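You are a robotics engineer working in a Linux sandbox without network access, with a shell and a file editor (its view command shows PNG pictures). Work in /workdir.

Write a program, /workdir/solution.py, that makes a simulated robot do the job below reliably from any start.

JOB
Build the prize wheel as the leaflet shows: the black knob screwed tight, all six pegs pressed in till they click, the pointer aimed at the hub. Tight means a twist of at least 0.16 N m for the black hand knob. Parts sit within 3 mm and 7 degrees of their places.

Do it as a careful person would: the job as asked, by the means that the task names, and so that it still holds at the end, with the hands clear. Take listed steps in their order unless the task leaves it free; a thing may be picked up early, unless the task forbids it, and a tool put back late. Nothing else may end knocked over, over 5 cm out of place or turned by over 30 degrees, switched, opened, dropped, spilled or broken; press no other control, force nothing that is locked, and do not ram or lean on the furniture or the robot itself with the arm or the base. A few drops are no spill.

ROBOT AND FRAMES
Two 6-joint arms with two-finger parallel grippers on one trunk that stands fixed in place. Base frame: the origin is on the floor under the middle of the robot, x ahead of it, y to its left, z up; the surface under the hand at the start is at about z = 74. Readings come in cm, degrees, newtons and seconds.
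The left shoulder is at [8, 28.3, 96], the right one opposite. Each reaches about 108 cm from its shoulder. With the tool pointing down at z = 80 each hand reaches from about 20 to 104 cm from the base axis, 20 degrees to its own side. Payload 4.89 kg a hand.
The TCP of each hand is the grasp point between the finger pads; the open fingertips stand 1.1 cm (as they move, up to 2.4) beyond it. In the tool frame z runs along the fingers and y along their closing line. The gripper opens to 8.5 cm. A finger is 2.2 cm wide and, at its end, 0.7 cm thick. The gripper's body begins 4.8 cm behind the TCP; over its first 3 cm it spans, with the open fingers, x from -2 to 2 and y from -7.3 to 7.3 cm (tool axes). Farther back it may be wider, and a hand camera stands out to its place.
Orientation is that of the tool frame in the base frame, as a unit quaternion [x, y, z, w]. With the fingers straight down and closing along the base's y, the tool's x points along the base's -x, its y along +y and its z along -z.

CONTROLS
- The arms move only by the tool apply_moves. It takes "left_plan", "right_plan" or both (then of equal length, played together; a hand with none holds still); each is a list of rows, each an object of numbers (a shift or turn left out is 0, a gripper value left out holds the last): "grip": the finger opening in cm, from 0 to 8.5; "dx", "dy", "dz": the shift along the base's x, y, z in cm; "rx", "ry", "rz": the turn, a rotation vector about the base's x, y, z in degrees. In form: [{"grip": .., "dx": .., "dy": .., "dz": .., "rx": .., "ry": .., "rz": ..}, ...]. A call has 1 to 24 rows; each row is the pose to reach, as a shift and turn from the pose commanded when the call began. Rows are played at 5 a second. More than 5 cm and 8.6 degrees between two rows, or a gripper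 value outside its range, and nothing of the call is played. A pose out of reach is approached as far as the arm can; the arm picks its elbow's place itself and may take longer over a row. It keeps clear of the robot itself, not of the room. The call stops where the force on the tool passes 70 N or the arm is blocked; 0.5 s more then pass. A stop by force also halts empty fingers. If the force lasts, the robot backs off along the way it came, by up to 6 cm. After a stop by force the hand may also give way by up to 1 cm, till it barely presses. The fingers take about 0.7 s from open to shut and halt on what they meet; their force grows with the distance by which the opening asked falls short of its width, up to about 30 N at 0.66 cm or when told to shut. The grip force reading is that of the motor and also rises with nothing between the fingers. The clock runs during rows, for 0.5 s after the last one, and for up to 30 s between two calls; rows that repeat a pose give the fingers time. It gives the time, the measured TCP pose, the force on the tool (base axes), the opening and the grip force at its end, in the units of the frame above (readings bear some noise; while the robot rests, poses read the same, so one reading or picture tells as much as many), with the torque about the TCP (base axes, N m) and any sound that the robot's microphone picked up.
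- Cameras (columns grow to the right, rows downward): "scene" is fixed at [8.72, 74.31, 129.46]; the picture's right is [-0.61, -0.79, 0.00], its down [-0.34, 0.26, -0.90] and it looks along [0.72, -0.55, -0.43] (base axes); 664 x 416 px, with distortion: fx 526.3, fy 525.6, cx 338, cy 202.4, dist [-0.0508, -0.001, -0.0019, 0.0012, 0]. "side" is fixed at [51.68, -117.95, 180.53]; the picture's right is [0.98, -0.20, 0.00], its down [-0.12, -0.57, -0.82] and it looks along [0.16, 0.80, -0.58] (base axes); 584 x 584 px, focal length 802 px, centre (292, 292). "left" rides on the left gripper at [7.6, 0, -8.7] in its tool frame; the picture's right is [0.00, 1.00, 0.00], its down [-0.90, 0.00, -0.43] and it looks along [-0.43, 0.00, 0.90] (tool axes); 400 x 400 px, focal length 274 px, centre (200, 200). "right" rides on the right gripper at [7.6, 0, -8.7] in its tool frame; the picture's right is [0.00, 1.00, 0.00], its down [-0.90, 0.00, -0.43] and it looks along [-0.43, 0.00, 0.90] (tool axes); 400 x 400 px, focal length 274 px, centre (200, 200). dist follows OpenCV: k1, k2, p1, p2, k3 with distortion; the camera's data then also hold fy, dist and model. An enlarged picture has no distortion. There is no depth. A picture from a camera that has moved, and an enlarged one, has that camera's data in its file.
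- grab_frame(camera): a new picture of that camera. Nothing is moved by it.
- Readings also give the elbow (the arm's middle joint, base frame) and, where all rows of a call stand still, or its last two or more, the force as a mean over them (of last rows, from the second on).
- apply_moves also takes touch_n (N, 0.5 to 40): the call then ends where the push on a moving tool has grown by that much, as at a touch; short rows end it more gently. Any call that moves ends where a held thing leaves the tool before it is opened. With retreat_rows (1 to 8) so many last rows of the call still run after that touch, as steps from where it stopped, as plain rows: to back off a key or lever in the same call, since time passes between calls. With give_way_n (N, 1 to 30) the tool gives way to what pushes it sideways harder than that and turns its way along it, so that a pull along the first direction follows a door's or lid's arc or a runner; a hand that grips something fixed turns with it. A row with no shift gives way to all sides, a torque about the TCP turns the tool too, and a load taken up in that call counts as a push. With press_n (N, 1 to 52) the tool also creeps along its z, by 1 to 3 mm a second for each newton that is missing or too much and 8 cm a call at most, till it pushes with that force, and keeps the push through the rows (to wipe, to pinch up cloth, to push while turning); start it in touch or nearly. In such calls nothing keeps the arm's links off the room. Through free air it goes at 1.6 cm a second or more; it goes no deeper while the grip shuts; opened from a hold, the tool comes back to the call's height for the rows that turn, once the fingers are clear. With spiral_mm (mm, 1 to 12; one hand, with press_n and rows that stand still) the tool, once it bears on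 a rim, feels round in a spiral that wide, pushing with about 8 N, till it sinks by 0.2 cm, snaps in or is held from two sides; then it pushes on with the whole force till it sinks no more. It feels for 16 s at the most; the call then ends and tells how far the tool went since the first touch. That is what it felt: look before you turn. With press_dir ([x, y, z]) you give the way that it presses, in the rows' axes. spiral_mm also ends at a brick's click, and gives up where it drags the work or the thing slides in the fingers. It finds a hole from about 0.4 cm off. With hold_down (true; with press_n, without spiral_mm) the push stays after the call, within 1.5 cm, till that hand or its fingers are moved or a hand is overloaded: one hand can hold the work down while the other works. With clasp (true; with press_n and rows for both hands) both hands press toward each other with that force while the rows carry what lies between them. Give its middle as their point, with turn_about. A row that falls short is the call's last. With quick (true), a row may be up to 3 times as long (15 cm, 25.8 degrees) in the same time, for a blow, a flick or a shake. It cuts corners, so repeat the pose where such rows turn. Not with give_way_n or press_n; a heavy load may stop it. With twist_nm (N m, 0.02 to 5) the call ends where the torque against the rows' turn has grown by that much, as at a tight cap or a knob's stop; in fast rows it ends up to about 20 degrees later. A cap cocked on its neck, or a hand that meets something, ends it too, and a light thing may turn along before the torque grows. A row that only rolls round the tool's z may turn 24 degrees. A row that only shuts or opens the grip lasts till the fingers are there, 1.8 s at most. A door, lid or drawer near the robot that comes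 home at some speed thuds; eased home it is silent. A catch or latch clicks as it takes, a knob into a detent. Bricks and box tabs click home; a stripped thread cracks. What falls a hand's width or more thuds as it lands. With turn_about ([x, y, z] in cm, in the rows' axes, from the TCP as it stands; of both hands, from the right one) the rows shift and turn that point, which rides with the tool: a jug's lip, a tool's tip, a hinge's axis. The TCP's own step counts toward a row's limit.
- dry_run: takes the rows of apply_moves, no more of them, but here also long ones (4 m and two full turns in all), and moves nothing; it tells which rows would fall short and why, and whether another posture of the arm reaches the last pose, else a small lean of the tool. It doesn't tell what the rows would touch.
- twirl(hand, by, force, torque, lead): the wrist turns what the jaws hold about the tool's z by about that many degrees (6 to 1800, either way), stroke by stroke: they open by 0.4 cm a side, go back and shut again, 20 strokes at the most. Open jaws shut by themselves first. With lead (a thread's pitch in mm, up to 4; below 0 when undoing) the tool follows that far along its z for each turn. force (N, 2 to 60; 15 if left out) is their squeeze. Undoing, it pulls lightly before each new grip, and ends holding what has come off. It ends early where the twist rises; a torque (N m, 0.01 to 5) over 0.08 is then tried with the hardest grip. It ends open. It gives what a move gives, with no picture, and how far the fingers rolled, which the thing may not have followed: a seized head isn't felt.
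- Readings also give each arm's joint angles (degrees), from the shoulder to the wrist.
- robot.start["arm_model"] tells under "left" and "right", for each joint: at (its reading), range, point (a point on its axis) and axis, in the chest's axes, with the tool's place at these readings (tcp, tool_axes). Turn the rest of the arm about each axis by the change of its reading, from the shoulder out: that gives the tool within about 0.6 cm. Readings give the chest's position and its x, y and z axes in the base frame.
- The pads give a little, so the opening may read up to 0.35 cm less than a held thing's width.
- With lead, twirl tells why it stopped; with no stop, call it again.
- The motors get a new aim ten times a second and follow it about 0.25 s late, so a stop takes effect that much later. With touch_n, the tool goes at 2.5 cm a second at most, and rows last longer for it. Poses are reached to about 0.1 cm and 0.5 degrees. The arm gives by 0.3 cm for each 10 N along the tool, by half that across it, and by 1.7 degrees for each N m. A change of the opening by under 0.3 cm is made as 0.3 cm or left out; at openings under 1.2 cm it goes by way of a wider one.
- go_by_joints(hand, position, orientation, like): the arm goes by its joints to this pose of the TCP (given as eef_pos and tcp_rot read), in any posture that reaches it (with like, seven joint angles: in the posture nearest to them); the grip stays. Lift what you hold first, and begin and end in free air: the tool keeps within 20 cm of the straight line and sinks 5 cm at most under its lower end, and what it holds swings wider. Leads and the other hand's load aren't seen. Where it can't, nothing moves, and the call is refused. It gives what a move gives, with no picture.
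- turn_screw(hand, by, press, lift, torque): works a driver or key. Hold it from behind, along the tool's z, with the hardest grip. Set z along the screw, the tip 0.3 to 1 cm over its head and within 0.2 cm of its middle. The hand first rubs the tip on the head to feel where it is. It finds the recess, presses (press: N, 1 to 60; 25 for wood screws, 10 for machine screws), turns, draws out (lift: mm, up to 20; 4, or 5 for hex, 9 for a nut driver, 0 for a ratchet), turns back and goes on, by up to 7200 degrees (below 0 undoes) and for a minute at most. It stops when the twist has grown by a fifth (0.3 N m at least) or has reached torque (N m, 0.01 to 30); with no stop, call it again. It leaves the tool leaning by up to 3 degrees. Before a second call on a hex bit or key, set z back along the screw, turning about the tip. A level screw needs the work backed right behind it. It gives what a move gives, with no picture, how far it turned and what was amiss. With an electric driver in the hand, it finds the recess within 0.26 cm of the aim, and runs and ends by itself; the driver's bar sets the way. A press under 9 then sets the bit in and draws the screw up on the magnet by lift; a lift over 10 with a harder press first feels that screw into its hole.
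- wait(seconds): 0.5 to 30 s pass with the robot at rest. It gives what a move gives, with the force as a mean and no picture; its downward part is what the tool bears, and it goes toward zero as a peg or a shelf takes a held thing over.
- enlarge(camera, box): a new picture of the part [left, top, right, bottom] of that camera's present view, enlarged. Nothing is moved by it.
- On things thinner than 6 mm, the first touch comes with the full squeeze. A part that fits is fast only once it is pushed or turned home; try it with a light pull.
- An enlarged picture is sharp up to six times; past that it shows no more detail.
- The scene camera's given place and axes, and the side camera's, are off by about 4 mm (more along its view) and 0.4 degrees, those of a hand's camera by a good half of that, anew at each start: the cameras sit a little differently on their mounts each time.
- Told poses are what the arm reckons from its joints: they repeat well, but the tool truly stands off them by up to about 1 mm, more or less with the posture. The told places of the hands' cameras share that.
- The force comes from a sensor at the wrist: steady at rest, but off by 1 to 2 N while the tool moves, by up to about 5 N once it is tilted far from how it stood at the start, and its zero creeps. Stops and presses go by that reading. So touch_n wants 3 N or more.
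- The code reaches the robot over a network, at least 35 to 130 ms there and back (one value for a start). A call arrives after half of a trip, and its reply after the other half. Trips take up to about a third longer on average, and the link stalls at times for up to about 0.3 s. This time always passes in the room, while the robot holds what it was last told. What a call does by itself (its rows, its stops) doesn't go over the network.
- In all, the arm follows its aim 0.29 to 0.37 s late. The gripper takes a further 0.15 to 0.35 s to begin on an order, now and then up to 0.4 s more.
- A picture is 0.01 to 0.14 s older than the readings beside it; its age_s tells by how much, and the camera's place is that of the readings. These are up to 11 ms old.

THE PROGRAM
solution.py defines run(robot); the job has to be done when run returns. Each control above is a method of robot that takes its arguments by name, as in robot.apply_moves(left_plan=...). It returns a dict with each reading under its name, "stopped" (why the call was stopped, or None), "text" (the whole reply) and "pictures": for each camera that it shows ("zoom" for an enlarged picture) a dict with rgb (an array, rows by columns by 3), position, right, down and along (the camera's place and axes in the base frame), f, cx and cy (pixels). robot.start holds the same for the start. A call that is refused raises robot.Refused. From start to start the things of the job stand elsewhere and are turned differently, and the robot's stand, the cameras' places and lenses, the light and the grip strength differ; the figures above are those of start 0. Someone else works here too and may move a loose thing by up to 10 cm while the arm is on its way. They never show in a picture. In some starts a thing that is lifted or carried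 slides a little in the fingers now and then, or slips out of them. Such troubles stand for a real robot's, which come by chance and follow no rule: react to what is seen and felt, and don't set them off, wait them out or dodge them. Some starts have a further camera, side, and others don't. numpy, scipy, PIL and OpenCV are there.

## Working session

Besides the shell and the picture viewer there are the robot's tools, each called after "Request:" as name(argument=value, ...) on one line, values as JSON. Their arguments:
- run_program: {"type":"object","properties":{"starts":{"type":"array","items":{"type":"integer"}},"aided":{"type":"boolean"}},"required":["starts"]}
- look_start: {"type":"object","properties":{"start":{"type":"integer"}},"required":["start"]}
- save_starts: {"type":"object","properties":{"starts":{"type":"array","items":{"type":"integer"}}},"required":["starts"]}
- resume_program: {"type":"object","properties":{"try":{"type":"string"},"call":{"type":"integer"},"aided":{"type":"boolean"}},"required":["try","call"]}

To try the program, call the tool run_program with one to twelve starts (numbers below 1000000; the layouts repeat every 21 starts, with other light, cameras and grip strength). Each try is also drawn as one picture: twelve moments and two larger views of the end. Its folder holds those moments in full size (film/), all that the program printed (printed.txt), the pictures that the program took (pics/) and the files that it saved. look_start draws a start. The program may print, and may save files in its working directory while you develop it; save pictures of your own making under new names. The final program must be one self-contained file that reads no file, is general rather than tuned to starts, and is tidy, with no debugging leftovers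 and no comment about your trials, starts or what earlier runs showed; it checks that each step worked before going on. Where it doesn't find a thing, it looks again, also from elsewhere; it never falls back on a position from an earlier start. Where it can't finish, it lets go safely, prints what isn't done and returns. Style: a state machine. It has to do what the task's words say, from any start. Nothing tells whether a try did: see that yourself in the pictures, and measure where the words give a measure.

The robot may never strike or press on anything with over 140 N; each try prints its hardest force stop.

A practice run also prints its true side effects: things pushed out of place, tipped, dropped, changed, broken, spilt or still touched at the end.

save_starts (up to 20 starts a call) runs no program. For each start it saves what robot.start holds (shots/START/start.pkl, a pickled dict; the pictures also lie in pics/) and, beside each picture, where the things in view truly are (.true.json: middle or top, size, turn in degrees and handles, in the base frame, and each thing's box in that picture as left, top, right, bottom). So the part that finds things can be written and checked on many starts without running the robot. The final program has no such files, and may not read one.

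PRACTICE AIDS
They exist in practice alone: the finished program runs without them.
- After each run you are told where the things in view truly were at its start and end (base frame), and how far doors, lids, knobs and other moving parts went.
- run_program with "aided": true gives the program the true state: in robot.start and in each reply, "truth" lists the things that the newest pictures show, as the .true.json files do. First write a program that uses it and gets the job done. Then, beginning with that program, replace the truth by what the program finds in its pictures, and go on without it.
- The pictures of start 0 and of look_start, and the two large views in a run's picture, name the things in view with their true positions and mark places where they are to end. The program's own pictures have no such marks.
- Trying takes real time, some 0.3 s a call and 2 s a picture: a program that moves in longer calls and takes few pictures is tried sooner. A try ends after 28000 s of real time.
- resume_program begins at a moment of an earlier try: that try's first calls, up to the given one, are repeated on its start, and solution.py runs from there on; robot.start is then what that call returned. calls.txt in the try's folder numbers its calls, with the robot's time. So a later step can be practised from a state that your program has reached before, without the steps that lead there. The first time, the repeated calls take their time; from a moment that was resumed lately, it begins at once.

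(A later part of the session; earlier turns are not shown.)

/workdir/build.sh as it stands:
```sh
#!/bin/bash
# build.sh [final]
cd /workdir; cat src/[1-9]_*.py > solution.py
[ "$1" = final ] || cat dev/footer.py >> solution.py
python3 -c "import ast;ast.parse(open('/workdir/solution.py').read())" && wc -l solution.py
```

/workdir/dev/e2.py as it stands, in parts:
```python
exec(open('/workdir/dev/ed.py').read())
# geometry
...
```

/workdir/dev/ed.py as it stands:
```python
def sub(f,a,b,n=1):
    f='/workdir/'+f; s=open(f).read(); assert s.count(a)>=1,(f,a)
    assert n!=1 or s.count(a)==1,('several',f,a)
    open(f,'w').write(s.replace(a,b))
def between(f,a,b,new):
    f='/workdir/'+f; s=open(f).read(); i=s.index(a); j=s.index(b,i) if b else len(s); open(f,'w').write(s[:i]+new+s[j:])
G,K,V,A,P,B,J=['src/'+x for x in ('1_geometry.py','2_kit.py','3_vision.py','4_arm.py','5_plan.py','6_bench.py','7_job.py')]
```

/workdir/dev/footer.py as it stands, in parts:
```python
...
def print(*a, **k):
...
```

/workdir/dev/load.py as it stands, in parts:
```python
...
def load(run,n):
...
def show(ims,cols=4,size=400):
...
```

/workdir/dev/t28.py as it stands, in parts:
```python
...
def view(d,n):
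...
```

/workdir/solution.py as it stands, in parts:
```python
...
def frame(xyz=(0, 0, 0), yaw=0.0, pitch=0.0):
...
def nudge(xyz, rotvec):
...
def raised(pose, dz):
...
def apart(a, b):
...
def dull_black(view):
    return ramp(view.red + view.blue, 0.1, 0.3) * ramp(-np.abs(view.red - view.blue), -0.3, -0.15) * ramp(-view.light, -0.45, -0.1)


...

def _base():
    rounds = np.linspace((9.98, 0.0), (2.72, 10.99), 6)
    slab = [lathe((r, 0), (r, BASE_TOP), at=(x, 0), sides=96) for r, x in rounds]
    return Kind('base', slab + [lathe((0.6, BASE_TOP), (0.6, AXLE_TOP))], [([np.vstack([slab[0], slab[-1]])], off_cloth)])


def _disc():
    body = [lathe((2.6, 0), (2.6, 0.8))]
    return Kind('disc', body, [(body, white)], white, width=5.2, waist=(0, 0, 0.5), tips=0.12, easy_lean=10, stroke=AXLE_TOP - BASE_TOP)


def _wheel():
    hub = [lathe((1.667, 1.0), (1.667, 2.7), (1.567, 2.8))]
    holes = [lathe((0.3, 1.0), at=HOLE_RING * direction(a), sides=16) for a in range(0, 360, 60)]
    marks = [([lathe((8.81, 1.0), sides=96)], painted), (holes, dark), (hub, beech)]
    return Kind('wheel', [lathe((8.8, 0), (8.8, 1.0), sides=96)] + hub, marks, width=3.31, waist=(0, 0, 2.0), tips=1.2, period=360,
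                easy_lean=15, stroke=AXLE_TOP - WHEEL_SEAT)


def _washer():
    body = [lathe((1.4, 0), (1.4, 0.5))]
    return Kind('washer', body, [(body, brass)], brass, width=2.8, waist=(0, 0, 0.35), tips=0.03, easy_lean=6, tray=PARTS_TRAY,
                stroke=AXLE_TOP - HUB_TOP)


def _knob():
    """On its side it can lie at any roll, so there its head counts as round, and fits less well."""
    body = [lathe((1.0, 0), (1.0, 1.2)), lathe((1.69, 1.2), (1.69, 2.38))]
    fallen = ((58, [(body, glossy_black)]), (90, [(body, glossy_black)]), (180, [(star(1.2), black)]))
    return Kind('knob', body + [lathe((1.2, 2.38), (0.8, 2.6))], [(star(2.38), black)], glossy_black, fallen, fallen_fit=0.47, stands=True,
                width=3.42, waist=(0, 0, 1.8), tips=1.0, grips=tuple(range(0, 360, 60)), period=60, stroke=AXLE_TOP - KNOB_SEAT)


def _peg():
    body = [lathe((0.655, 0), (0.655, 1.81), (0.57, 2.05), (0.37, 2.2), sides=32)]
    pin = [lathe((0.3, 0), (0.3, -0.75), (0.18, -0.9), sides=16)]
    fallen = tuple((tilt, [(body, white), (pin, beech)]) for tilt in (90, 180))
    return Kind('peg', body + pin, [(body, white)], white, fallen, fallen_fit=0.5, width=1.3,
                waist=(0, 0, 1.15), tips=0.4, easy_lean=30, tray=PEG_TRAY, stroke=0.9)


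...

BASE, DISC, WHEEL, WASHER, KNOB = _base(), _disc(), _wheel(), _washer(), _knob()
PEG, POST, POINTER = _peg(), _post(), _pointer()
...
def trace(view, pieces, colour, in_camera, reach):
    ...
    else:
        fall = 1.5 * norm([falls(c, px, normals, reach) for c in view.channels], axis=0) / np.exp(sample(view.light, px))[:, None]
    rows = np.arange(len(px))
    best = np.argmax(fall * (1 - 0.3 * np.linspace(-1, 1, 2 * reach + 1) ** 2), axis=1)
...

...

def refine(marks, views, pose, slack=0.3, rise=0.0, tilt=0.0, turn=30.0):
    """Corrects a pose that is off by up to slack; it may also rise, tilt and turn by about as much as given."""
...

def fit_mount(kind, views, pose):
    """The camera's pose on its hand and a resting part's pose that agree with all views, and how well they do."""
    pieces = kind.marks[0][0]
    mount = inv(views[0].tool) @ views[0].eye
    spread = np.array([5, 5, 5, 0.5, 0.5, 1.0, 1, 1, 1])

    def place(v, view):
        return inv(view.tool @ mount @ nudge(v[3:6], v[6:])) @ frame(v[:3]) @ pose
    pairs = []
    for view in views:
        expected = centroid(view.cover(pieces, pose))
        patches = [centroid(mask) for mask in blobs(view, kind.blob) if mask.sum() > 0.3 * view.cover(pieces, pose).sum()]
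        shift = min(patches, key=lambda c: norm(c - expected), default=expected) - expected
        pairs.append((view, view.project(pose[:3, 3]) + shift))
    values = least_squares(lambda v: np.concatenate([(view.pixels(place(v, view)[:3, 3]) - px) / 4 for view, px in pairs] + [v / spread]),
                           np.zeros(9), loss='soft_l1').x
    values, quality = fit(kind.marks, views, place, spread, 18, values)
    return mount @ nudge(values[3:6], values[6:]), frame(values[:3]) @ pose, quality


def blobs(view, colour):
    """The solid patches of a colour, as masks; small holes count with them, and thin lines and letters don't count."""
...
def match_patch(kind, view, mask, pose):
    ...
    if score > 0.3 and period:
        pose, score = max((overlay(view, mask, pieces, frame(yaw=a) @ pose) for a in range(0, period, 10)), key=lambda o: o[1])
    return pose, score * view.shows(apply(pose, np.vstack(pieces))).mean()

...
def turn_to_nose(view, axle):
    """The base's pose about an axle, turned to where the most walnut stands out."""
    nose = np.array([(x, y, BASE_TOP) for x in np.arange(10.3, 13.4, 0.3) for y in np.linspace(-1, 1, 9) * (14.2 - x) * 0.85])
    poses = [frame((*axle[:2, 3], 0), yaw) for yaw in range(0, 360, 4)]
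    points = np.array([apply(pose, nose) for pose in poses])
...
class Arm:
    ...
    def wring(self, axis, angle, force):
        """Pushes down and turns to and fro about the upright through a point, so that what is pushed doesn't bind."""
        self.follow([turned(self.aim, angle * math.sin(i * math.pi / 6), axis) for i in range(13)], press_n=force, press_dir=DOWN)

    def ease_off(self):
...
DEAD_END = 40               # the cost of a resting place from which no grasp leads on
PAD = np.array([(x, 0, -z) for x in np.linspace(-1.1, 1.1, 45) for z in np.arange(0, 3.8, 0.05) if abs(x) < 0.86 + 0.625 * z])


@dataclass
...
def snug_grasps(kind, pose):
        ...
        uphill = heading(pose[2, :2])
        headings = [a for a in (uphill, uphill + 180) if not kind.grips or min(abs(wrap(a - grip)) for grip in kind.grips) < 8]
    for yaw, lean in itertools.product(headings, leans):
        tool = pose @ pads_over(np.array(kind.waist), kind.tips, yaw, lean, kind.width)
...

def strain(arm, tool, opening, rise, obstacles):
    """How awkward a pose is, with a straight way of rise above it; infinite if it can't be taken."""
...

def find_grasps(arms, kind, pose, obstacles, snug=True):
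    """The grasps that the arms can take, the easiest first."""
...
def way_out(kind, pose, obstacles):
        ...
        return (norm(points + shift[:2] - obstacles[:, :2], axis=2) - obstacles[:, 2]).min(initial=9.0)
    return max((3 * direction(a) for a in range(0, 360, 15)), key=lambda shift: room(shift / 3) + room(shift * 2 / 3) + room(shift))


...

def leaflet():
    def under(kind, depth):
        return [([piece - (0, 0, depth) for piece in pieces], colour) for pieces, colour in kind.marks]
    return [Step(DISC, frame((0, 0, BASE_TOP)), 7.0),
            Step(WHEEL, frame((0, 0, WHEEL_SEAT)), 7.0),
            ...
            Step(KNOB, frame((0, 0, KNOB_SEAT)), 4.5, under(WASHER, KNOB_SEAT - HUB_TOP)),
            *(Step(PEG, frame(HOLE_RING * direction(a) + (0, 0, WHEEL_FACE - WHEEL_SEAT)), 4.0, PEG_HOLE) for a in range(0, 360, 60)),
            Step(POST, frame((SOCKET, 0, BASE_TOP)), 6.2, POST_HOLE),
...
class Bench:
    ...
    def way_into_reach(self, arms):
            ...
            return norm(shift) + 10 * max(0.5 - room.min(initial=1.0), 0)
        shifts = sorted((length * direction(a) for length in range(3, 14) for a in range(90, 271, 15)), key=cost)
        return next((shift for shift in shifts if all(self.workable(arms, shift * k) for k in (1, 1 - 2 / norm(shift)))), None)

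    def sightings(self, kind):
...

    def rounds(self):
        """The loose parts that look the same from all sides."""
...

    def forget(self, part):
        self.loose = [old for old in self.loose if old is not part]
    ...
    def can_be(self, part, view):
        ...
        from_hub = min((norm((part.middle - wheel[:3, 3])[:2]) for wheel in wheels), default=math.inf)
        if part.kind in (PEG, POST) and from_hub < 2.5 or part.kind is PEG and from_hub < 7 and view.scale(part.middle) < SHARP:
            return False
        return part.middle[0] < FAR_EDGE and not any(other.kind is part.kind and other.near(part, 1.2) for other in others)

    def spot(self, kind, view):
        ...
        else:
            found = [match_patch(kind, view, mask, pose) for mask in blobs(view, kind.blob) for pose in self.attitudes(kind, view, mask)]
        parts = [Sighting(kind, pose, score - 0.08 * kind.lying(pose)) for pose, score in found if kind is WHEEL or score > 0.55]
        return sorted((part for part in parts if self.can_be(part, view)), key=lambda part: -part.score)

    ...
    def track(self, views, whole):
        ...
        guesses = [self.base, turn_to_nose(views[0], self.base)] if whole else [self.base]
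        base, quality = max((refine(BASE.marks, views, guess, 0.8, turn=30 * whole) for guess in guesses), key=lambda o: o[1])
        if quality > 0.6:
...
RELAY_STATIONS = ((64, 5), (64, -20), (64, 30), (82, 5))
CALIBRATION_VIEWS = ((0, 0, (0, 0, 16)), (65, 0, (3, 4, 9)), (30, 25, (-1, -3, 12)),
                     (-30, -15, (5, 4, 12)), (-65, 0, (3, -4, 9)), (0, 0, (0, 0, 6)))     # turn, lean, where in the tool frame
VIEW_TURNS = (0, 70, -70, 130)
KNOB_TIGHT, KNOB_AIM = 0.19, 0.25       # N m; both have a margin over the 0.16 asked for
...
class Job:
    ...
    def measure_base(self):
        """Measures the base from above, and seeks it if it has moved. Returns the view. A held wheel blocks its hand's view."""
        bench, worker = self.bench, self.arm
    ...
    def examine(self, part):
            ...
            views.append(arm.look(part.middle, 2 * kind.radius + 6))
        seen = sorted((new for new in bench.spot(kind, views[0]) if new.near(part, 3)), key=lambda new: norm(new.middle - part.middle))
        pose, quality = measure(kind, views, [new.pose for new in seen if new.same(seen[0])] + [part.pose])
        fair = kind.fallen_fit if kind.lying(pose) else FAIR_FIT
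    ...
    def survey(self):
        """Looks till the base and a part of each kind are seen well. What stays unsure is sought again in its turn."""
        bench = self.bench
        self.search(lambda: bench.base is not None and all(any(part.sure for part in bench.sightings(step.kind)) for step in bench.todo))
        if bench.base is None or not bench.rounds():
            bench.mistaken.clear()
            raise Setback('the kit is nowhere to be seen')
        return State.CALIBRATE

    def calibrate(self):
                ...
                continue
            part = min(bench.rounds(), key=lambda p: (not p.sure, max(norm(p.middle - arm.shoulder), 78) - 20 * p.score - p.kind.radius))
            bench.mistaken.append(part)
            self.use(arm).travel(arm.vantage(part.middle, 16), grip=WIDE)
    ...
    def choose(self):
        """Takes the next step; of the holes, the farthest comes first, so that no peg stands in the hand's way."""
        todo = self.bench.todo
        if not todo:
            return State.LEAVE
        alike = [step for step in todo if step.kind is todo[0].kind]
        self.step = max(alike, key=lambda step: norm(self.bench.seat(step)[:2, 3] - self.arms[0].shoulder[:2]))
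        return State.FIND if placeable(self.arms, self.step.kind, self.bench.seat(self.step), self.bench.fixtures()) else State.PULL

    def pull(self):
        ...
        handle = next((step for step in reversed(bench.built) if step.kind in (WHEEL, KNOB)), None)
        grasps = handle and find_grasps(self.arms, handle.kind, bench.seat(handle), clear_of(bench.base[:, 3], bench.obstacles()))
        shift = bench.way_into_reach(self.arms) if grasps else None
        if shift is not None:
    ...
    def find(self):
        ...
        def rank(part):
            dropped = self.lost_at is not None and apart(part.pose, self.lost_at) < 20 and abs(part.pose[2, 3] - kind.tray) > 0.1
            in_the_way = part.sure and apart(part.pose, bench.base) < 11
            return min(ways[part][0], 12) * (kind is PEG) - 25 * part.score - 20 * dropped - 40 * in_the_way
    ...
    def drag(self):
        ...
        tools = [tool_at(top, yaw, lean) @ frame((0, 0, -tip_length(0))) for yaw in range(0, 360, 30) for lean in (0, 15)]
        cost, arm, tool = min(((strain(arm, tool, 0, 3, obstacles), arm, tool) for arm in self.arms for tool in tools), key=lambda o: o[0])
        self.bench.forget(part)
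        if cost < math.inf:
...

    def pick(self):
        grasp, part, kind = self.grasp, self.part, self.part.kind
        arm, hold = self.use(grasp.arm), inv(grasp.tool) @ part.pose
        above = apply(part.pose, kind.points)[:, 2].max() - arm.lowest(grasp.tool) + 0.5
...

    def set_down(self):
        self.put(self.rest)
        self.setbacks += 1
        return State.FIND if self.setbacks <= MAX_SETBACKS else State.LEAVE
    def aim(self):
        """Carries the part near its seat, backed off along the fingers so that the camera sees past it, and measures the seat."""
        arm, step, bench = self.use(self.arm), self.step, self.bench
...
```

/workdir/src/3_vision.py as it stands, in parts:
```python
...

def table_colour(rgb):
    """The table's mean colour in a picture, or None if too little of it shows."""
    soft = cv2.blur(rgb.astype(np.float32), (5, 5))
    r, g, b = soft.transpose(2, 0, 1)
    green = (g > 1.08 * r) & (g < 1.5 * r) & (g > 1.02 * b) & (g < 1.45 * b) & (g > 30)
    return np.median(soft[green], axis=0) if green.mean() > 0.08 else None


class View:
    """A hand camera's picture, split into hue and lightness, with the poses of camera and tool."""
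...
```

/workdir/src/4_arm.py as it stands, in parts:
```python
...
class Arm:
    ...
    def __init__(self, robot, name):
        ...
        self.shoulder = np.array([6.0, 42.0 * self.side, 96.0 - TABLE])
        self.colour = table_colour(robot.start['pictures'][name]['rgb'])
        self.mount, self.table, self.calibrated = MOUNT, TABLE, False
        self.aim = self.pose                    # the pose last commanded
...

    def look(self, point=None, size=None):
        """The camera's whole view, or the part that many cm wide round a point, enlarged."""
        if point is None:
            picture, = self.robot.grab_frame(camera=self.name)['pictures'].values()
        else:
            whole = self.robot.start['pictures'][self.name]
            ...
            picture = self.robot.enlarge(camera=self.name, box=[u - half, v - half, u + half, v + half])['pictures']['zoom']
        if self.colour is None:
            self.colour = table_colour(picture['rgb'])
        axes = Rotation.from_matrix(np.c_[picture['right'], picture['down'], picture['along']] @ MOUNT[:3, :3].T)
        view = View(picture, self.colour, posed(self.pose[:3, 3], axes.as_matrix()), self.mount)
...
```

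```bash
cd /workdir; cp -r src dev/src_v037; cat > /tmp/e.py <<'E'
exec(open('/workdir/dev/ed.py').read())
sub(K,'''    return ramp(view.red + view.blue, 0.1, 0.3) * ramp(-np.abs(view.red - view.blue), -0.3, -0.15) * ramp(-view.light, -0.45, -0.1)
''','''    neutral = ramp(view.red + view.blue, 0.1, 0.3) * ramp(-np.abs(view.red - view.blue), -0.3, -0.15)
    return neutral * ramp(-view.light, -0.45, -0.1)
''')
between(K,'def _base():','BASE, DISC, WHEEL','''def _base():
    rounds = np.linspace((9.98, 0.0), (2.72, 10.99), 6)
    slab = [lathe((r, 0), (r, BASE_TOP), at=(x, 0), sides=96) for r, x in rounds]
    axle = [lathe((0.6, BASE_TOP), (0.6, AXLE_TOP))]
    return Kind('base', slab + axle, [([np.vstack([slab[0], slab[-1]])], off_cloth)])


def _disc():
    body = [lathe((2.6, 0), (2.6, 0.8))]
    return Kind('disc', body, [(body, white)], white,
                width=5.2, waist=(0, 0, 0.5), tips=0.12, easy_lean=10, stroke=AXLE_TOP - BASE_TOP)


def _wheel():
    hub = [lathe((1.667, 1.0), (1.667, 2.7), (1.567, 2.8))]
    holes = [lathe((0.3, 1.0), at=HOLE_RING * direction(a), sides=16) for a in range(0, 360, 60)]
    marks = [([lathe((8.81, 1.0), sides=96)], painted), (holes, dark), (hub, beech)]
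    return Kind('wheel', [lathe((8.8, 0), (8.8, 1.0), sides=96)] + hub, marks,
                width=3.31, waist=(0, 0, 2.0), tips=1.2, period=360, easy_lean=15, stroke=AXLE_TOP - WHEEL_SEAT)


def _washer():
    body = [lathe((1.4, 0), (1.4, 0.5))]
    return Kind('washer', body, [(body, brass)], brass,
                width=2.8, waist=(0, 0, 0.35), tips=0.03, easy_lean=6, tray=PARTS_TRAY, stroke=AXLE_TOP - HUB_TOP)


def _knob():
    """On its side it can lie at any roll, so there its head counts as round, and fits less well."""
    body = [lathe((1.0, 0), (1.0, 1.2)), lathe((1.69, 1.2), (1.69, 2.38))]
    dome = [lathe((1.2, 2.38), (0.8, 2.6))]
    fallen = ((58, [(body, glossy_black)]), (90, [(body, glossy_black)]), (180, [(star(1.2), black)]))
    return Kind('knob', body + dome, [(star(2.38), black)], glossy_black, fallen, fallen_fit=0.47, stands=True,
                width=3.42, waist=(0, 0, 1.8), tips=1.0, grips=tuple(range(0, 360, 60)), period=60,
                stroke=AXLE_TOP - KNOB_SEAT)


def _peg():
    body = [lathe((0.655, 0), (0.655, 1.81), (0.57, 2.05), (0.37, 2.2), sides=32)]
    pin = [lathe((0.3, 0), (0.3, -0.75), (0.18, -0.9), sides=16)]
    fallen = tuple((tilt, [(body, white), (pin, beech)]) for tilt in (90, 180))
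    return Kind('peg', body + pin, [(body, white)], white, fallen, fallen_fit=0.5,
                width=1.3, waist=(0, 0, 1.15), tips=0.4, easy_lean=30, tray=PEG_TRAY, stroke=0.9)


def _post():
    body = [block((2.0, 0), (2.0, 2.52)), block((1.1, 2.52), (1.1, 3.6), (0.72, 3.8))]
    tenon = [block((1.4, 0), (1.4, -1.22), (1.1, -1.4))]
    return Kind('post', body + tenon, [(body, beech)], beech, ((90, [(body + tenon, beech)]),), stands=True,
                width=2.0, waist=(0, 0, 1.9), tips=1.2, grips=(0, 90, 180, 270), period=90, easy_lean=30,
                tray=PARTS_TRAY, stroke=1.4)


def _pointer():
    """The tip lies toward -x."""
    head = [(-2.92, 0), (-1.11, 1.4), (-1.11, -1.4)]
    halves = [[(-1.4, 1.1 * s), (2.2, 1.1 * s), (1.71, 0), (-1.4, -1.1 * s)] for s in (1, -1)]
    body = [prism(corners, 0, 1.0) for corners in [head] + halves]
    return Kind('pointer', body, [(body, scarlet)], scarlet,
                width=2.2, waist=(0.45, 0, 0.55), tips=0.1, grips=(0, 180), period=360, easy_lean=10,
                tray=PARTS_TRAY, stroke=1.2)


''')
sub(V,'''        fall = 1.5 * norm([falls(c, px, normals, reach) for c in view.channels], axis=0) / np.exp(sample(view.light, px))[:, None]
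''','''        contrast = norm([falls(channel, px, normals, reach) for channel in view.channels], axis=0)
        fall = 1.5 * contrast / np.exp(sample(view.light, px))[:, None]
''')
between(V,'def fit_mount','def blobs','''def fit_mount(kind, views, pose):
    """The camera's pose on its hand and a resting part's pose that agree with all views, and how well they do."""
    mount = inv(views[0].tool) @ views[0].eye
    spread = np.array([5, 5, 5, 0.5, 0.5, 1.0, 1, 1, 1])

    def place(v, view):
        return inv(view.tool @ mount @ nudge(v[3:6], v[6:])) @ frame(v[:3]) @ pose

    def origin_in(view):
        cover = view.cover(kind.marks[0][0], pose)
        shifts = [centroid(mask) - centroid(cover) for mask in blobs(view, kind.blob) if mask.sum() > 0.3 * cover.sum()]
        return view.project(pose[:3, 3]) + min(shifts, key=norm, default=0)
    origins = [(view, origin_in(view)) for view in views]

    def residuals(v):
        return np.concatenate([(view.pixels(place(v, view)[:3, 3]) - px) / 4 for view, px in origins] + [v / spread])
    values, quality = fit(kind.marks, views, place, spread, 18, least_squares(residuals, np.zeros(9), loss='soft_l1').x)
    return mount @ nudge(values[3:6], values[6:]), frame(values[:3]) @ pose, quality


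''')
sub(V,'''        pose, score = max((overlay(view, mask, pieces, frame(yaw=a) @ pose) for a in range(0, period, 10)), key=lambda o: o[1])
''','''        pose, score = best_fit(overlay(view, mask, pieces, frame(yaw=a) @ pose) for a in range(0, period, 10))
''')
sub(V,'''def refine(marks''','''def best_fit(fits):
    """The best of some (pose, quality) pairs."""
    return max(fits, key=lambda pair: pair[1])


def refine(marks''')
sub(V,'''    nose = np.array([(x, y, BASE_TOP) for x in np.arange(10.3, 13.4, 0.3) for y in np.linspace(-1, 1, 9) * (14.2 - x) * 0.85])
''','''    nose = [(x, y, BASE_TOP) for x in np.arange(10.3, 13.4, 0.3) for y in np.linspace(-1, 1, 9) * (14.2 - x) * 0.85]
''')
sub(A,'''        self.follow([turned(self.aim, angle * math.sin(i * math.pi / 6), axis) for i in range(13)], press_n=force, press_dir=DOWN)
''','''        path = [turned(self.aim, angle * math.sin(i * math.pi / 6), axis) for i in range(13)]
        self.follow(path, press_n=force, press_dir=DOWN)
''')
sub(P,'''PAD = np.array([(x, 0, -z) for x in np.linspace(-1.1, 1.1, 45) for z in np.arange(0, 3.8, 0.05) if abs(x) < 0.86 + 0.625 * z])
''','''PAD = np.array([(x, 0, -z) for x in np.linspace(-1.1, 1.1, 45) for z in np.arange(0, 3.8, 0.05)
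                if abs(x) < 0.86 + 0.625 * z])      # points of a finger pad, from its tip
''')
sub(P,'''        headings = [a for a in (uphill, uphill + 180) if not kind.grips or min(abs(wrap(a - grip)) for grip in kind.grips) < 8]
''','''        headings = [a for a in (uphill, uphill + 180) if min((abs(wrap(a - grip)) for grip in kind.grips), default=0) < 8]
''')
between(P,'def strain','def find_grasps','''def clearance(tool, opening, obstacles):
    """The least gap between the hand and the obstacles."""
    points = apply(tool, hand_points(round(opening, 1)))
    near = obstacles[obstacles[:, 3] > points[:, 2].min()]
    near = near[norm(near[:, :2] - tool[:2, 3], axis=1) < near[:, 2] + 17]
    points = points[points[:, 2] < near[:, 3].max(initial=0) + 1]
    aside = np.hypot(points[:, :1] - near[:, 0], points[:, 1:2] - near[:, 1]) - near[:, 2]
    return np.maximum(aside, points[:, 2:] - near[:, 3]).min(initial=9.0)


def strain(arm, tool, opening, rise, obstacles):
    """How awkward a pose is, with a straight way of rise above it; infinite if it can't be taken."""
    spare, roll, joint = arm.posture(raised(tool, rise))
    if spare < 0.6 or abs(roll) > 155 or abs(tool[2, 1]) > 0.15 or not -62 < lean_of(tool) < 37:
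        return math.inf
    if joint[2] - rise < 10 or norm((joint - PARKING * (1, -arm.side, 1))[:2]) < 30:
        return math.inf
    gap = clearance(tool, opening, obstacles)
    if gap < 0.15:
        return math.inf
    stretch = 0.4 * max(3 - spare, 0) + 3 * max(1.6 - spare, 0)
    return abs(lean_of(tool)) / 10 + (roll / 70) ** 2 + 3 * max(1 - gap, 0) + stretch


''')
sub(P,'''    return max((3 * direction(a) for a in range(0, 360, 15)), key=lambda shift: room(shift / 3) + room(shift * 2 / 3) + room(shift))
''','''    return 3 * max(map(direction, range(0, 360, 15)), key=lambda way: sum(room(way * k) for k in (1, 2, 3)))
''')
sub(B,'''    return [Step(DISC''','''    holes = [frame(HOLE_RING * direction(a) + (0, 0, WHEEL_FACE - WHEEL_SEAT)) for a in range(0, 360, 60)]
    return [Step(DISC''')
sub(B,'''*(Step(PEG, frame(HOLE_RING * direction(a) + (0, 0, WHEEL_FACE - WHEEL_SEAT)), 4.0, PEG_HOLE) for a in range(0, 360, 60)),''','''*(Step(PEG, hole, 4.0, PEG_HOLE) for hole in holes),''')
sub(B,'''def leaflet():
''','''def leaflet():
    """The steps in their order."""
''')
sub(B,'''        shifts = sorted((length * direction(a) for length in range(3, 14) for a in range(90, 271, 15)), key=cost)
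        return next((shift for shift in shifts if all(self.workable(arms, shift * k) for k in (1, 1 - 2 / norm(shift)))), None)
''','''        for shift in sorted((length * direction(a) for length in range(3, 14) for a in range(90, 271, 15)), key=cost):
            if self.workable(arms, shift) and self.workable(arms, shift * (1 - 2 / norm(shift))):
                return shift
        return None
''')
sub(B,'''        if part.kind in (PEG, POST) and from_hub < 2.5 or part.kind is PEG and from_hub < 7 and view.scale(part.middle) < SHARP:
            return False
        return part.middle[0] < FAR_EDGE and not any(other.kind is part.kind and other.near(part, 1.2) for other in others)
''','''        hub = part.kind in (PEG, POST) and from_hub < 2.5
        lettering = part.kind is PEG and from_hub < 7 and view.scale(part.middle) < SHARP
        known = any(other.kind is part.kind and other.near(part, 1.2) for other in others)
        return part.middle[0] < FAR_EDGE and not (hub or lettering or known)
''')
sub(B,'''            found = [match_patch(kind, view, mask, pose) for mask in blobs(view, kind.blob) for pose in self.attitudes(kind, view, mask)]
        parts = [Sighting(kind, pose, score - 0.08 * kind.lying(pose)) for pose, score in found if kind is WHEEL or score > 0.55]
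''','''            guesses = [(mask, pose) for mask in blobs(view, kind.blob) for pose in self.attitudes(kind, view, mask)]
            found = [match for match in (match_patch(kind, view, *guess) for guess in guesses) if match[1] > 0.55]
        parts = [Sighting(kind, pose, score - 0.08 * kind.lying(pose)) for pose, score in found]
''')
sub(B,'''max((refine(BASE.marks, views, guess, 0.8, turn=30 * whole) for guess in guesses), key=lambda o: o[1])''','''best_fit(refine(BASE.marks, views, guess, 0.8, turn=30 * whole) for guess in guesses)''')
sub(B,'''    def rounds(self):''','''    def complete(self):
        """Whether the base and a part for each step have been seen well."""
        return self.base is not None and all(any(part.sure for part in self.sightings(step.kind)) for step in self.todo)

    def rounds(self):''')
sub(J,'''        self.search(lambda: bench.base is not None and all(any(part.sure for part in bench.sightings(step.kind)) for step in bench.todo))
''','''        self.search(bench.complete)
''')
sub(J,'''CALIBRATION_VIEWS = ((0, 0, (0, 0, 16)), (65, 0, (3, 4, 9)), (30, 25, (-1, -3, 12)),
                     (-30, -15, (5, 4, 12)), (-65, 0, (3, -4, 9)), (0, 0, (0, 0, 6)))     # turn, lean, where in the tool frame
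''','''CALIBRATION_VIEWS = ((0, 0, (0, 0, 16)), (65, 0, (3, 4, 9)), (30, 25, (-1, -3, 12)),    # turn, lean, spot in the tool frame
                     (-30, -15, (5, 4, 12)), (-65, 0, (3, -4, 9)), (0, 0, (0, 0, 6)))
''')
sub(J,'''"""Measures the base from above, and seeks it if it has moved. Returns the view. A held wheel blocks its hand's view."""''','''"""Measures the base from above, or seeks it, and returns the view. A hand with the wheel in it can't see it."""''')
sub(J,'''        seen = sorted((new for new in bench.spot(kind, views[0]) if new.near(part, 3)), key=lambda new: norm(new.middle - part.middle))
''','''        seen = [new for new in bench.spot(kind, views[0]) if new.near(part, 3)]
        seen.sort(key=lambda new: norm(new.middle - part.middle))
''')
sub(J,'''            part = min(bench.rounds(), key=lambda p: (not p.sure, max(norm(p.middle - arm.shoulder), 78) - 20 * p.score - p.kind.radius))
''','''            part = bench.yardstick(arm)
''')
sub(B,'''    def forget(self, part):''','''    def yardstick(self, arm):
        """The round part that is best for calibrating an arm's camera: sure, within easy reach and large."""
        def rank(part):
            return not part.sure, max(norm(part.middle - arm.shoulder), 78) - 20 * part.score - part.kind.radius
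        return min(self.rounds(), key=rank)

    def forget(self, part):''')
sub(J,'''        todo = self.bench.todo
        if not todo:
            return State.LEAVE
        alike = [step for step in todo if step.kind is todo[0].kind]
        self.step = max(alike, key=lambda step: norm(self.bench.seat(step)[:2, 3] - self.arms[0].shoulder[:2]))
        return State.FIND if placeable(self.arms, self.step.kind, self.bench.seat(self.step), self.bench.fixtures()) else State.PULL
''','''        bench = self.bench
        if not bench.todo:
            return State.LEAVE
        alike = [step for step in bench.todo if step.kind is bench.todo[0].kind]
        self.step = max(alike, key=lambda step: norm(bench.seat(step)[:2, 3] - self.arms[0].shoulder[:2]))
        return State.FIND if placeable(self.arms, self.step.kind, bench.seat(self.step), bench.fixtures()) else State.PULL
''')
sub(J,'''        grasps = handle and find_grasps(self.arms, handle.kind, bench.seat(handle), clear_of(bench.base[:, 3], bench.obstacles()))
''','''        obstacles = clear_of(bench.base[:, 3], bench.obstacles())
        grasps = handle and find_grasps(self.arms, handle.kind, bench.seat(handle), obstacles)
''')
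sub(J,'''            dropped = self.lost_at is not None and apart(part.pose, self.lost_at) < 20 and abs(part.pose[2, 3] - kind.tray) > 0.1
''','''            off_tray = abs(part.pose[2, 3] - kind.tray) > 0.1
            dropped = off_tray and self.lost_at is not None and apart(part.pose, self.lost_at) < 20
''')
sub(J,'''        cost, arm, tool = min(((strain(arm, tool, 0, 3, obstacles), arm, tool) for arm in self.arms for tool in tools), key=lambda o: o[0])
''','''        ways = [(strain(arm, tool, 0, 3, obstacles), arm, tool) for arm in self.arms for tool in tools]
        cost, arm, tool = min(ways, key=lambda way: way[0])
''')
sub(J,'''"""Carries the part near its seat, backed off along the fingers so that the camera sees past it, and measures the seat."""''','''"""Carries the part near its seat, backed off so that the camera sees past it, and measures the seat."""''')
sub(J,'''    def pick(self):
''','''    def pick(self):
        """Takes the part after a last look, and tells by the opening that it is between the pads."""
''')
sub(J,'''    def set_down(self):
''','''    def set_down(self):
        """Puts the part on its resting place, from where it is taken anew."""
''')
E
python3 /tmp/e.py && ./build.sh final && python3 /tmp/u.py | grep -v "^def"; grep -n "lambda o" solution.py
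```

```text
1820 solution.py
537:    pose, quality = max((triangulate(kind, views, guess) for guess in guesses), key=lambda o: o[1] - kind.oddness(o[0]))
```

```bash
cd /workdir; cat > /tmp/t.py <<'E'
exec(open('/workdir/dev/load.py').read())
import os,re
rows={}
for d in sorted(glob.glob('/workdir/runs/0*_*')):
    run=tuple(int(x) for x in re.findall(r'(\d+)_start(\d+)',d)[0])
    for f in sorted(glob.glob(d+'/v*.pkl'))[:40:3]:
        try: raw=pickle.load(open(f,'rb'))[0]
        except Exception: continue
        c=np.array(raw[1],float); rows[(run[1],tuple(np.round(c,1)))]=c
a=np.array([(k[0],c[1]/c[0],c[1]/c[2],c[1]) for k,c in rows.items()])
print(len(a),len(set(a[:,0])))
for i,name in ((1,'g/r'),(2,'g/b'),(3,'g')):
    o=a[np.argsort(a[:,i])]; print(name,np.percentile(a[:,i],[0,5,50,95,100]),'std %.3f'%a[:,i].std(),o[:3,0],o[-3:,0])
E
python3 /tmp/t.py
```

```text
147 73
g/r [1.15 1.18 1.24 1.33 1.45] std 0.047 [ 4. 36.  7.] [67. 40. 51.]
g/b [1.08 1.11 1.2  1.29 1.33] std 0.051 [67. 67.  1.] [34. 43.  7.]
g [ 69.24  81.28  99.2  121.98 154.68] std 14.444 [11. 33. 58.] [51. 34. 29.]
```

```bash
cd /workdir; cat > /tmp/t.py <<'E'
exec(open('/workdir/dev/load.py').read())
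import os,re
rows=[]
for d in sorted(glob.glob('/workdir/runs/03*_*')):
    run=tuple(int(x) for x in re.findall(r'(\d+)_start(\d+)',d)[0]); done=set()
    for f in sorted(glob.glob(d+'/v*.pkl'))[:20]:
        v=load(run,int(f[-8:-4])); c=tuple(np.round(pickle.load(open(f,'rb'))[0][1],1))
        if c in done or v.focal>300: continue
        done.add(c); m=np.zeros(2)
        for _ in range(6):
            sel=(np.hypot(v.red-m[0],v.blue-m[1])<0.1)&(v.hidden==0); m=np.array([np.median(v.red[sel]),np.median(v.blue[sel])])
        rows.append((run[1],*m,np.median(v.light[sel]),sel.mean(),c[1]/c[0],c[1]/c[2]))
a=np.array(rows); print(len(a)); print(np.percentile(a[:,1:],[0,5,50,95,100],axis=0))
print(a[np.argsort(-np.hypot(a[:,1],a[:,2]))[:6]]); print(a[np.argsort(-np.abs(a[:,3]))[:6]])
E
python3 /tmp/t.py; ls runs/034_start51/pics | head -5
```

```text
85
[[-0.01  0.   -0.15  0.39  1.16  1.08]
 [ 0.    0.   -0.08  0.43  1.19  1.11]
 [ 0.01  0.02  0.02  0.54  1.25  1.19]
 [ 0.03  0.02  0.15  0.62  1.35  1.28]
 [ 0.03  0.03  0.28  0.66  1.45  1.31]]
[[45.    0.03  0.03  0.01  0.59  1.21  1.25]
 [56.    0.03  0.02  0.14  0.64  1.19  1.26]
 [30.    0.03  0.02  0.01  0.55  1.27  1.19]
 [39.    0.03  0.02  0.16  0.59  1.25  1.18]
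 [53.    0.03  0.02  0.02  0.52  1.25  1.19]
 [50.    0.02  0.03 -0.05  0.4   1.31  1.22]]
[[58.    0.01  0.03  0.28  0.45  1.21  1.23]
 [61.    0.01  0.02  0.21  0.54  1.23  1.26]
 [56.    0.02  0.02  0.18  0.51  1.19  1.26]
 [42.    0.01  0.01  0.17  0.58  1.27  1.13]
 [39.    0.03  0.02  0.16  0.59  1.25  1.18]
 [36.    0.    0.   -0.15  0.58  1.16  1.28]]
000_left.json
000_left.png
000_right.json
000_right.png
000_scene.json
```

```bash
cd /workdir; cat > /tmp/t.py <<'E'
exec(open('/workdir/dev/load.py').read())
from PIL import Image
import re
def table_colour2(rgb):
    soft = cv2.blur(rgb.astype(np.float32), (5, 5)).reshape(-1, 3) + 1
    soft = soft[soft[:, 1] > 30]
    hues = np.log(soft[:, 1:2] / soft[:, ::2])
    counts, *edges = np.histogram2d(*hues.T, bins=30, range=((0.0, 0.6), (-0.1, 0.5)))
    peak = np.unravel_index(ndimage.gaussian_filter(counts, 1).argmax(), counts.shape)
    green = norm(hues - [edge[i] + 0.01 for edge, i in zip(edges, peak)], axis=1) < 0.1
    return np.median(soft[green], axis=0) - 1, green.sum()/160000
files={}
for f in sorted(glob.glob('/workdir/runs/0*_*/pics/000_[lr]*.png')):
    files[(re.findall(r'start(\d+)',f)[0],f[-8:])]=f
print(len(files)); ims=[]; sh=[]
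err={}
for key,f in files.items():
    im=np.array(Image.open(f).convert('RGB')); c=table_colour(im); c2,share=table_colour2(im); sh.append(share)
    if c is None or np.abs(np.log(c2/c)).max()>0.06: print(key,c,c2,share); ims.append(im)
    if c is None: continue
    for gr,gb in itertools.product((1.06,1.1,1.25,1.5,1.6),(1.0,1.05,1.2,1.42)):
        k=np.array([c[1]/c[0]/gr,1,c[1]/c[2]/gb]); j=np.uint8(np.clip(im*k,0,255))
        for name,g in (('old',table_colour(j)),('new',table_colour2(j)[0])):
            e=9 if g is None else np.abs(np.log(g/(c*k))-np.log(g/(c*k))[1]).max()
            err.setdefault((gr,gb),{}).setdefault(name,[]).append(e)
for k,v in err.items(): print(k,{n:'%.2f'%np.mean(np.array(e)>0.04) for n,e in v.items()})
print(np.percentile(sh,[0,5,50]))
o=np.argsort(sh)[:8]; show([np.array(Image.open(list(files.values())[i]).convert('RGB')) for i in o],4,250)
E
python3 /tmp/t.py
```

```text
146
('59', 'ight.png') [66.52 87.4  73.92] [96.28 97.   85.92] 0.14188125
(1.06, 1.0) {'old': '0.90', 'new': '0.00'}
(1.06, 1.05) {'old': '0.58', 'new': '0.00'}
(1.06, 1.2) {'old': '0.58', 'new': '0.00'}
(1.06, 1.42) {'old': '0.93', 'new': '0.00'}
(1.1, 1.0) {'old': '0.84', 'new': '0.00'}
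(1.1, 1.05) {'old': '0.00', 'new': '0.00'}
(1.1, 1.2) {'old': '0.00', 'new': '0.00'}
(1.1, 1.42) {'old': '0.00', 'new': '0.00'}
(1.25, 1.0) {'old': '0.77', 'new': '0.00'}
(1.25, 1.05) {'old': '0.00', 'new': '0.00'}
(1.25, 1.2) {'old': '0.00', 'new': '0.00'}
(1.25, 1.42) {'old': '0.00', 'new': '0.00'}
(1.5, 1.0) {'old': '1.00', 'new': '0.34'}
(1.5, 1.05) {'old': '0.98', 'new': '0.33'}
(1.5, 1.2) {'old': '0.79', 'new': '0.33'}
(1.5, 1.42) {'old': '0.40', 'new': '0.04'}
(1.6, 1.0) {'old': '1.00', 'new': '0.36'}
(1.6, 1.05) {'old': '1.00', 'new': '0.33'}
(1.6, 1.2) {'old': '1.00', 'new': '0.34'}
(1.6, 1.42) {'old': '1.00', 'new': '0.05'}
[0.14 0.19 0.3 ]
```

View /workdir/dev/a.png

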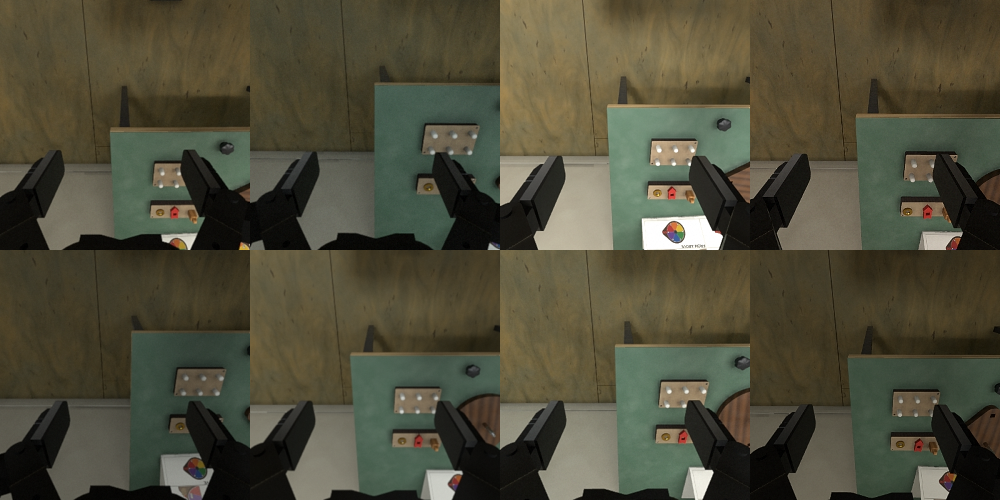

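```bash
cd /workdir; cat > /tmp/t.py <<'E'
exec(open('/workdir/dev/load.py').read())
import re
def table_colour2(rgb):
    soft = cv2.blur(rgb.astype(np.float32), (5, 5)).reshape(-1, 3)
    greenness = np.log((soft[:, 1] + 4) / (soft[:, 0] + 4))
    return np.median(soft[np.abs(greenness - np.percentile(greenness, 85)) < 0.08], axis=0)
rows=[];bad=0
for d in sorted(glob.glob('/workdir/runs/0[23]*_*')):
    run=tuple(int(x) for x in re.findall(r'(\d+)_start(\d+)',d)[0]); done=set()
    for f in sorted(glob.glob(d+'/v*.pkl'))[:20]:
        try: raw=pickle.load(open(f,'rb'))[0]
        except Exception: continue
        c=tuple(np.round(raw[1],1))
        if c in done: continue
        done.add(c); im=raw[0]['rgb']; c=np.array(c); n=table_colour2(im); e=np.log(n/c)
        worst=0
        for gr,gb in itertools.product((1.0,1.25,1.6),(0.95,1.2,1.5)):
            k=np.array([n[1]/n[0]/gr,1,n[1]/n[2]/gb]); g=np.log(table_colour2(np.uint8(np.clip(im*k,0,255)))/(n*k)); worst=max(worst,np.abs(g).max())
        rows.append((run[1],e[0]-e[1],e[2]-e[1],e[1],worst,raw[0]['f']))
a=np.array(rows); print(len(a)); print(np.percentile(a[:,1:],[0,5,50,95,100],axis=0))
E
python3 /tmp/t.py
```

```text
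153
[[ -0.02  -0.02  -0.17   0.01 274.3 ]
 [ -0.01  -0.    -0.11   0.01 274.3 ]
 [  0.01   0.01   0.01   0.01 274.3 ]
 [  0.02   0.02   0.13   0.01 274.3 ]
 [  0.03   0.03   0.25   0.02 274.3 ]]
```

```bash
cd /workdir; cat > /tmp/e.py <<'E'
exec(open('/workdir/dev/ed.py').read())
between(V,'def table_colour','class View','''def table_colour(rgb):
    """The table's colour in a picture taken over it: that of the greenest large area."""
    soft = cv2.blur(rgb.astype(np.float32), (5, 5)).reshape(-1, 3)
    greenness = np.log((soft[:, 1] + 4) / (soft[:, 0] + 4))
    return np.median(soft[np.abs(greenness - np.percentile(greenness, 85)) < 0.08], axis=0)


''')
sub(A,'''        self.colour = table_colour(robot.start['pictures'][name]['rgb'])
''','')
sub(A,'''    def look(self, point=None, size=None):
''','''    def picture(self):
        picture, = self.robot.grab_frame(camera=self.name)['pictures'].values()
        return picture

    @functools.cached_property
    def colour(self):
        """The table's colour as this camera shows it, taken at its first look."""
        return table_colour(self.picture()['rgb'])

    def look(self, point=None, size=None):
''')
sub(A,'''        if point is None:
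            picture, = self.robot.grab_frame(camera=self.name)['pictures'].values()
''','''        if point is None:
            picture = self.picture()
''')
sub(A,'''        if self.colour is None:
            self.colour = table_colour(picture['rgb'])
''','')
sub(V,'''key=lambda o: o[1] - kind.oddness(o[0]))''','''key=lambda f: f[1] - kind.oddness(f[0]))''')
sub(V,'''    pose, quality = max((triangulate(kind, views, guess) for guess in guesses), key=lambda f: f[1] - kind.oddness(f[0]))
''','''    fits = [triangulate(kind, views, guess) for guess in guesses]
    pose, quality = max(fits, key=lambda pair: pair[1] - kind.oddness(pair[0]))
''')
E
python3 /tmp/e.py && ./build.sh
```

```text
1925 solution.py
```

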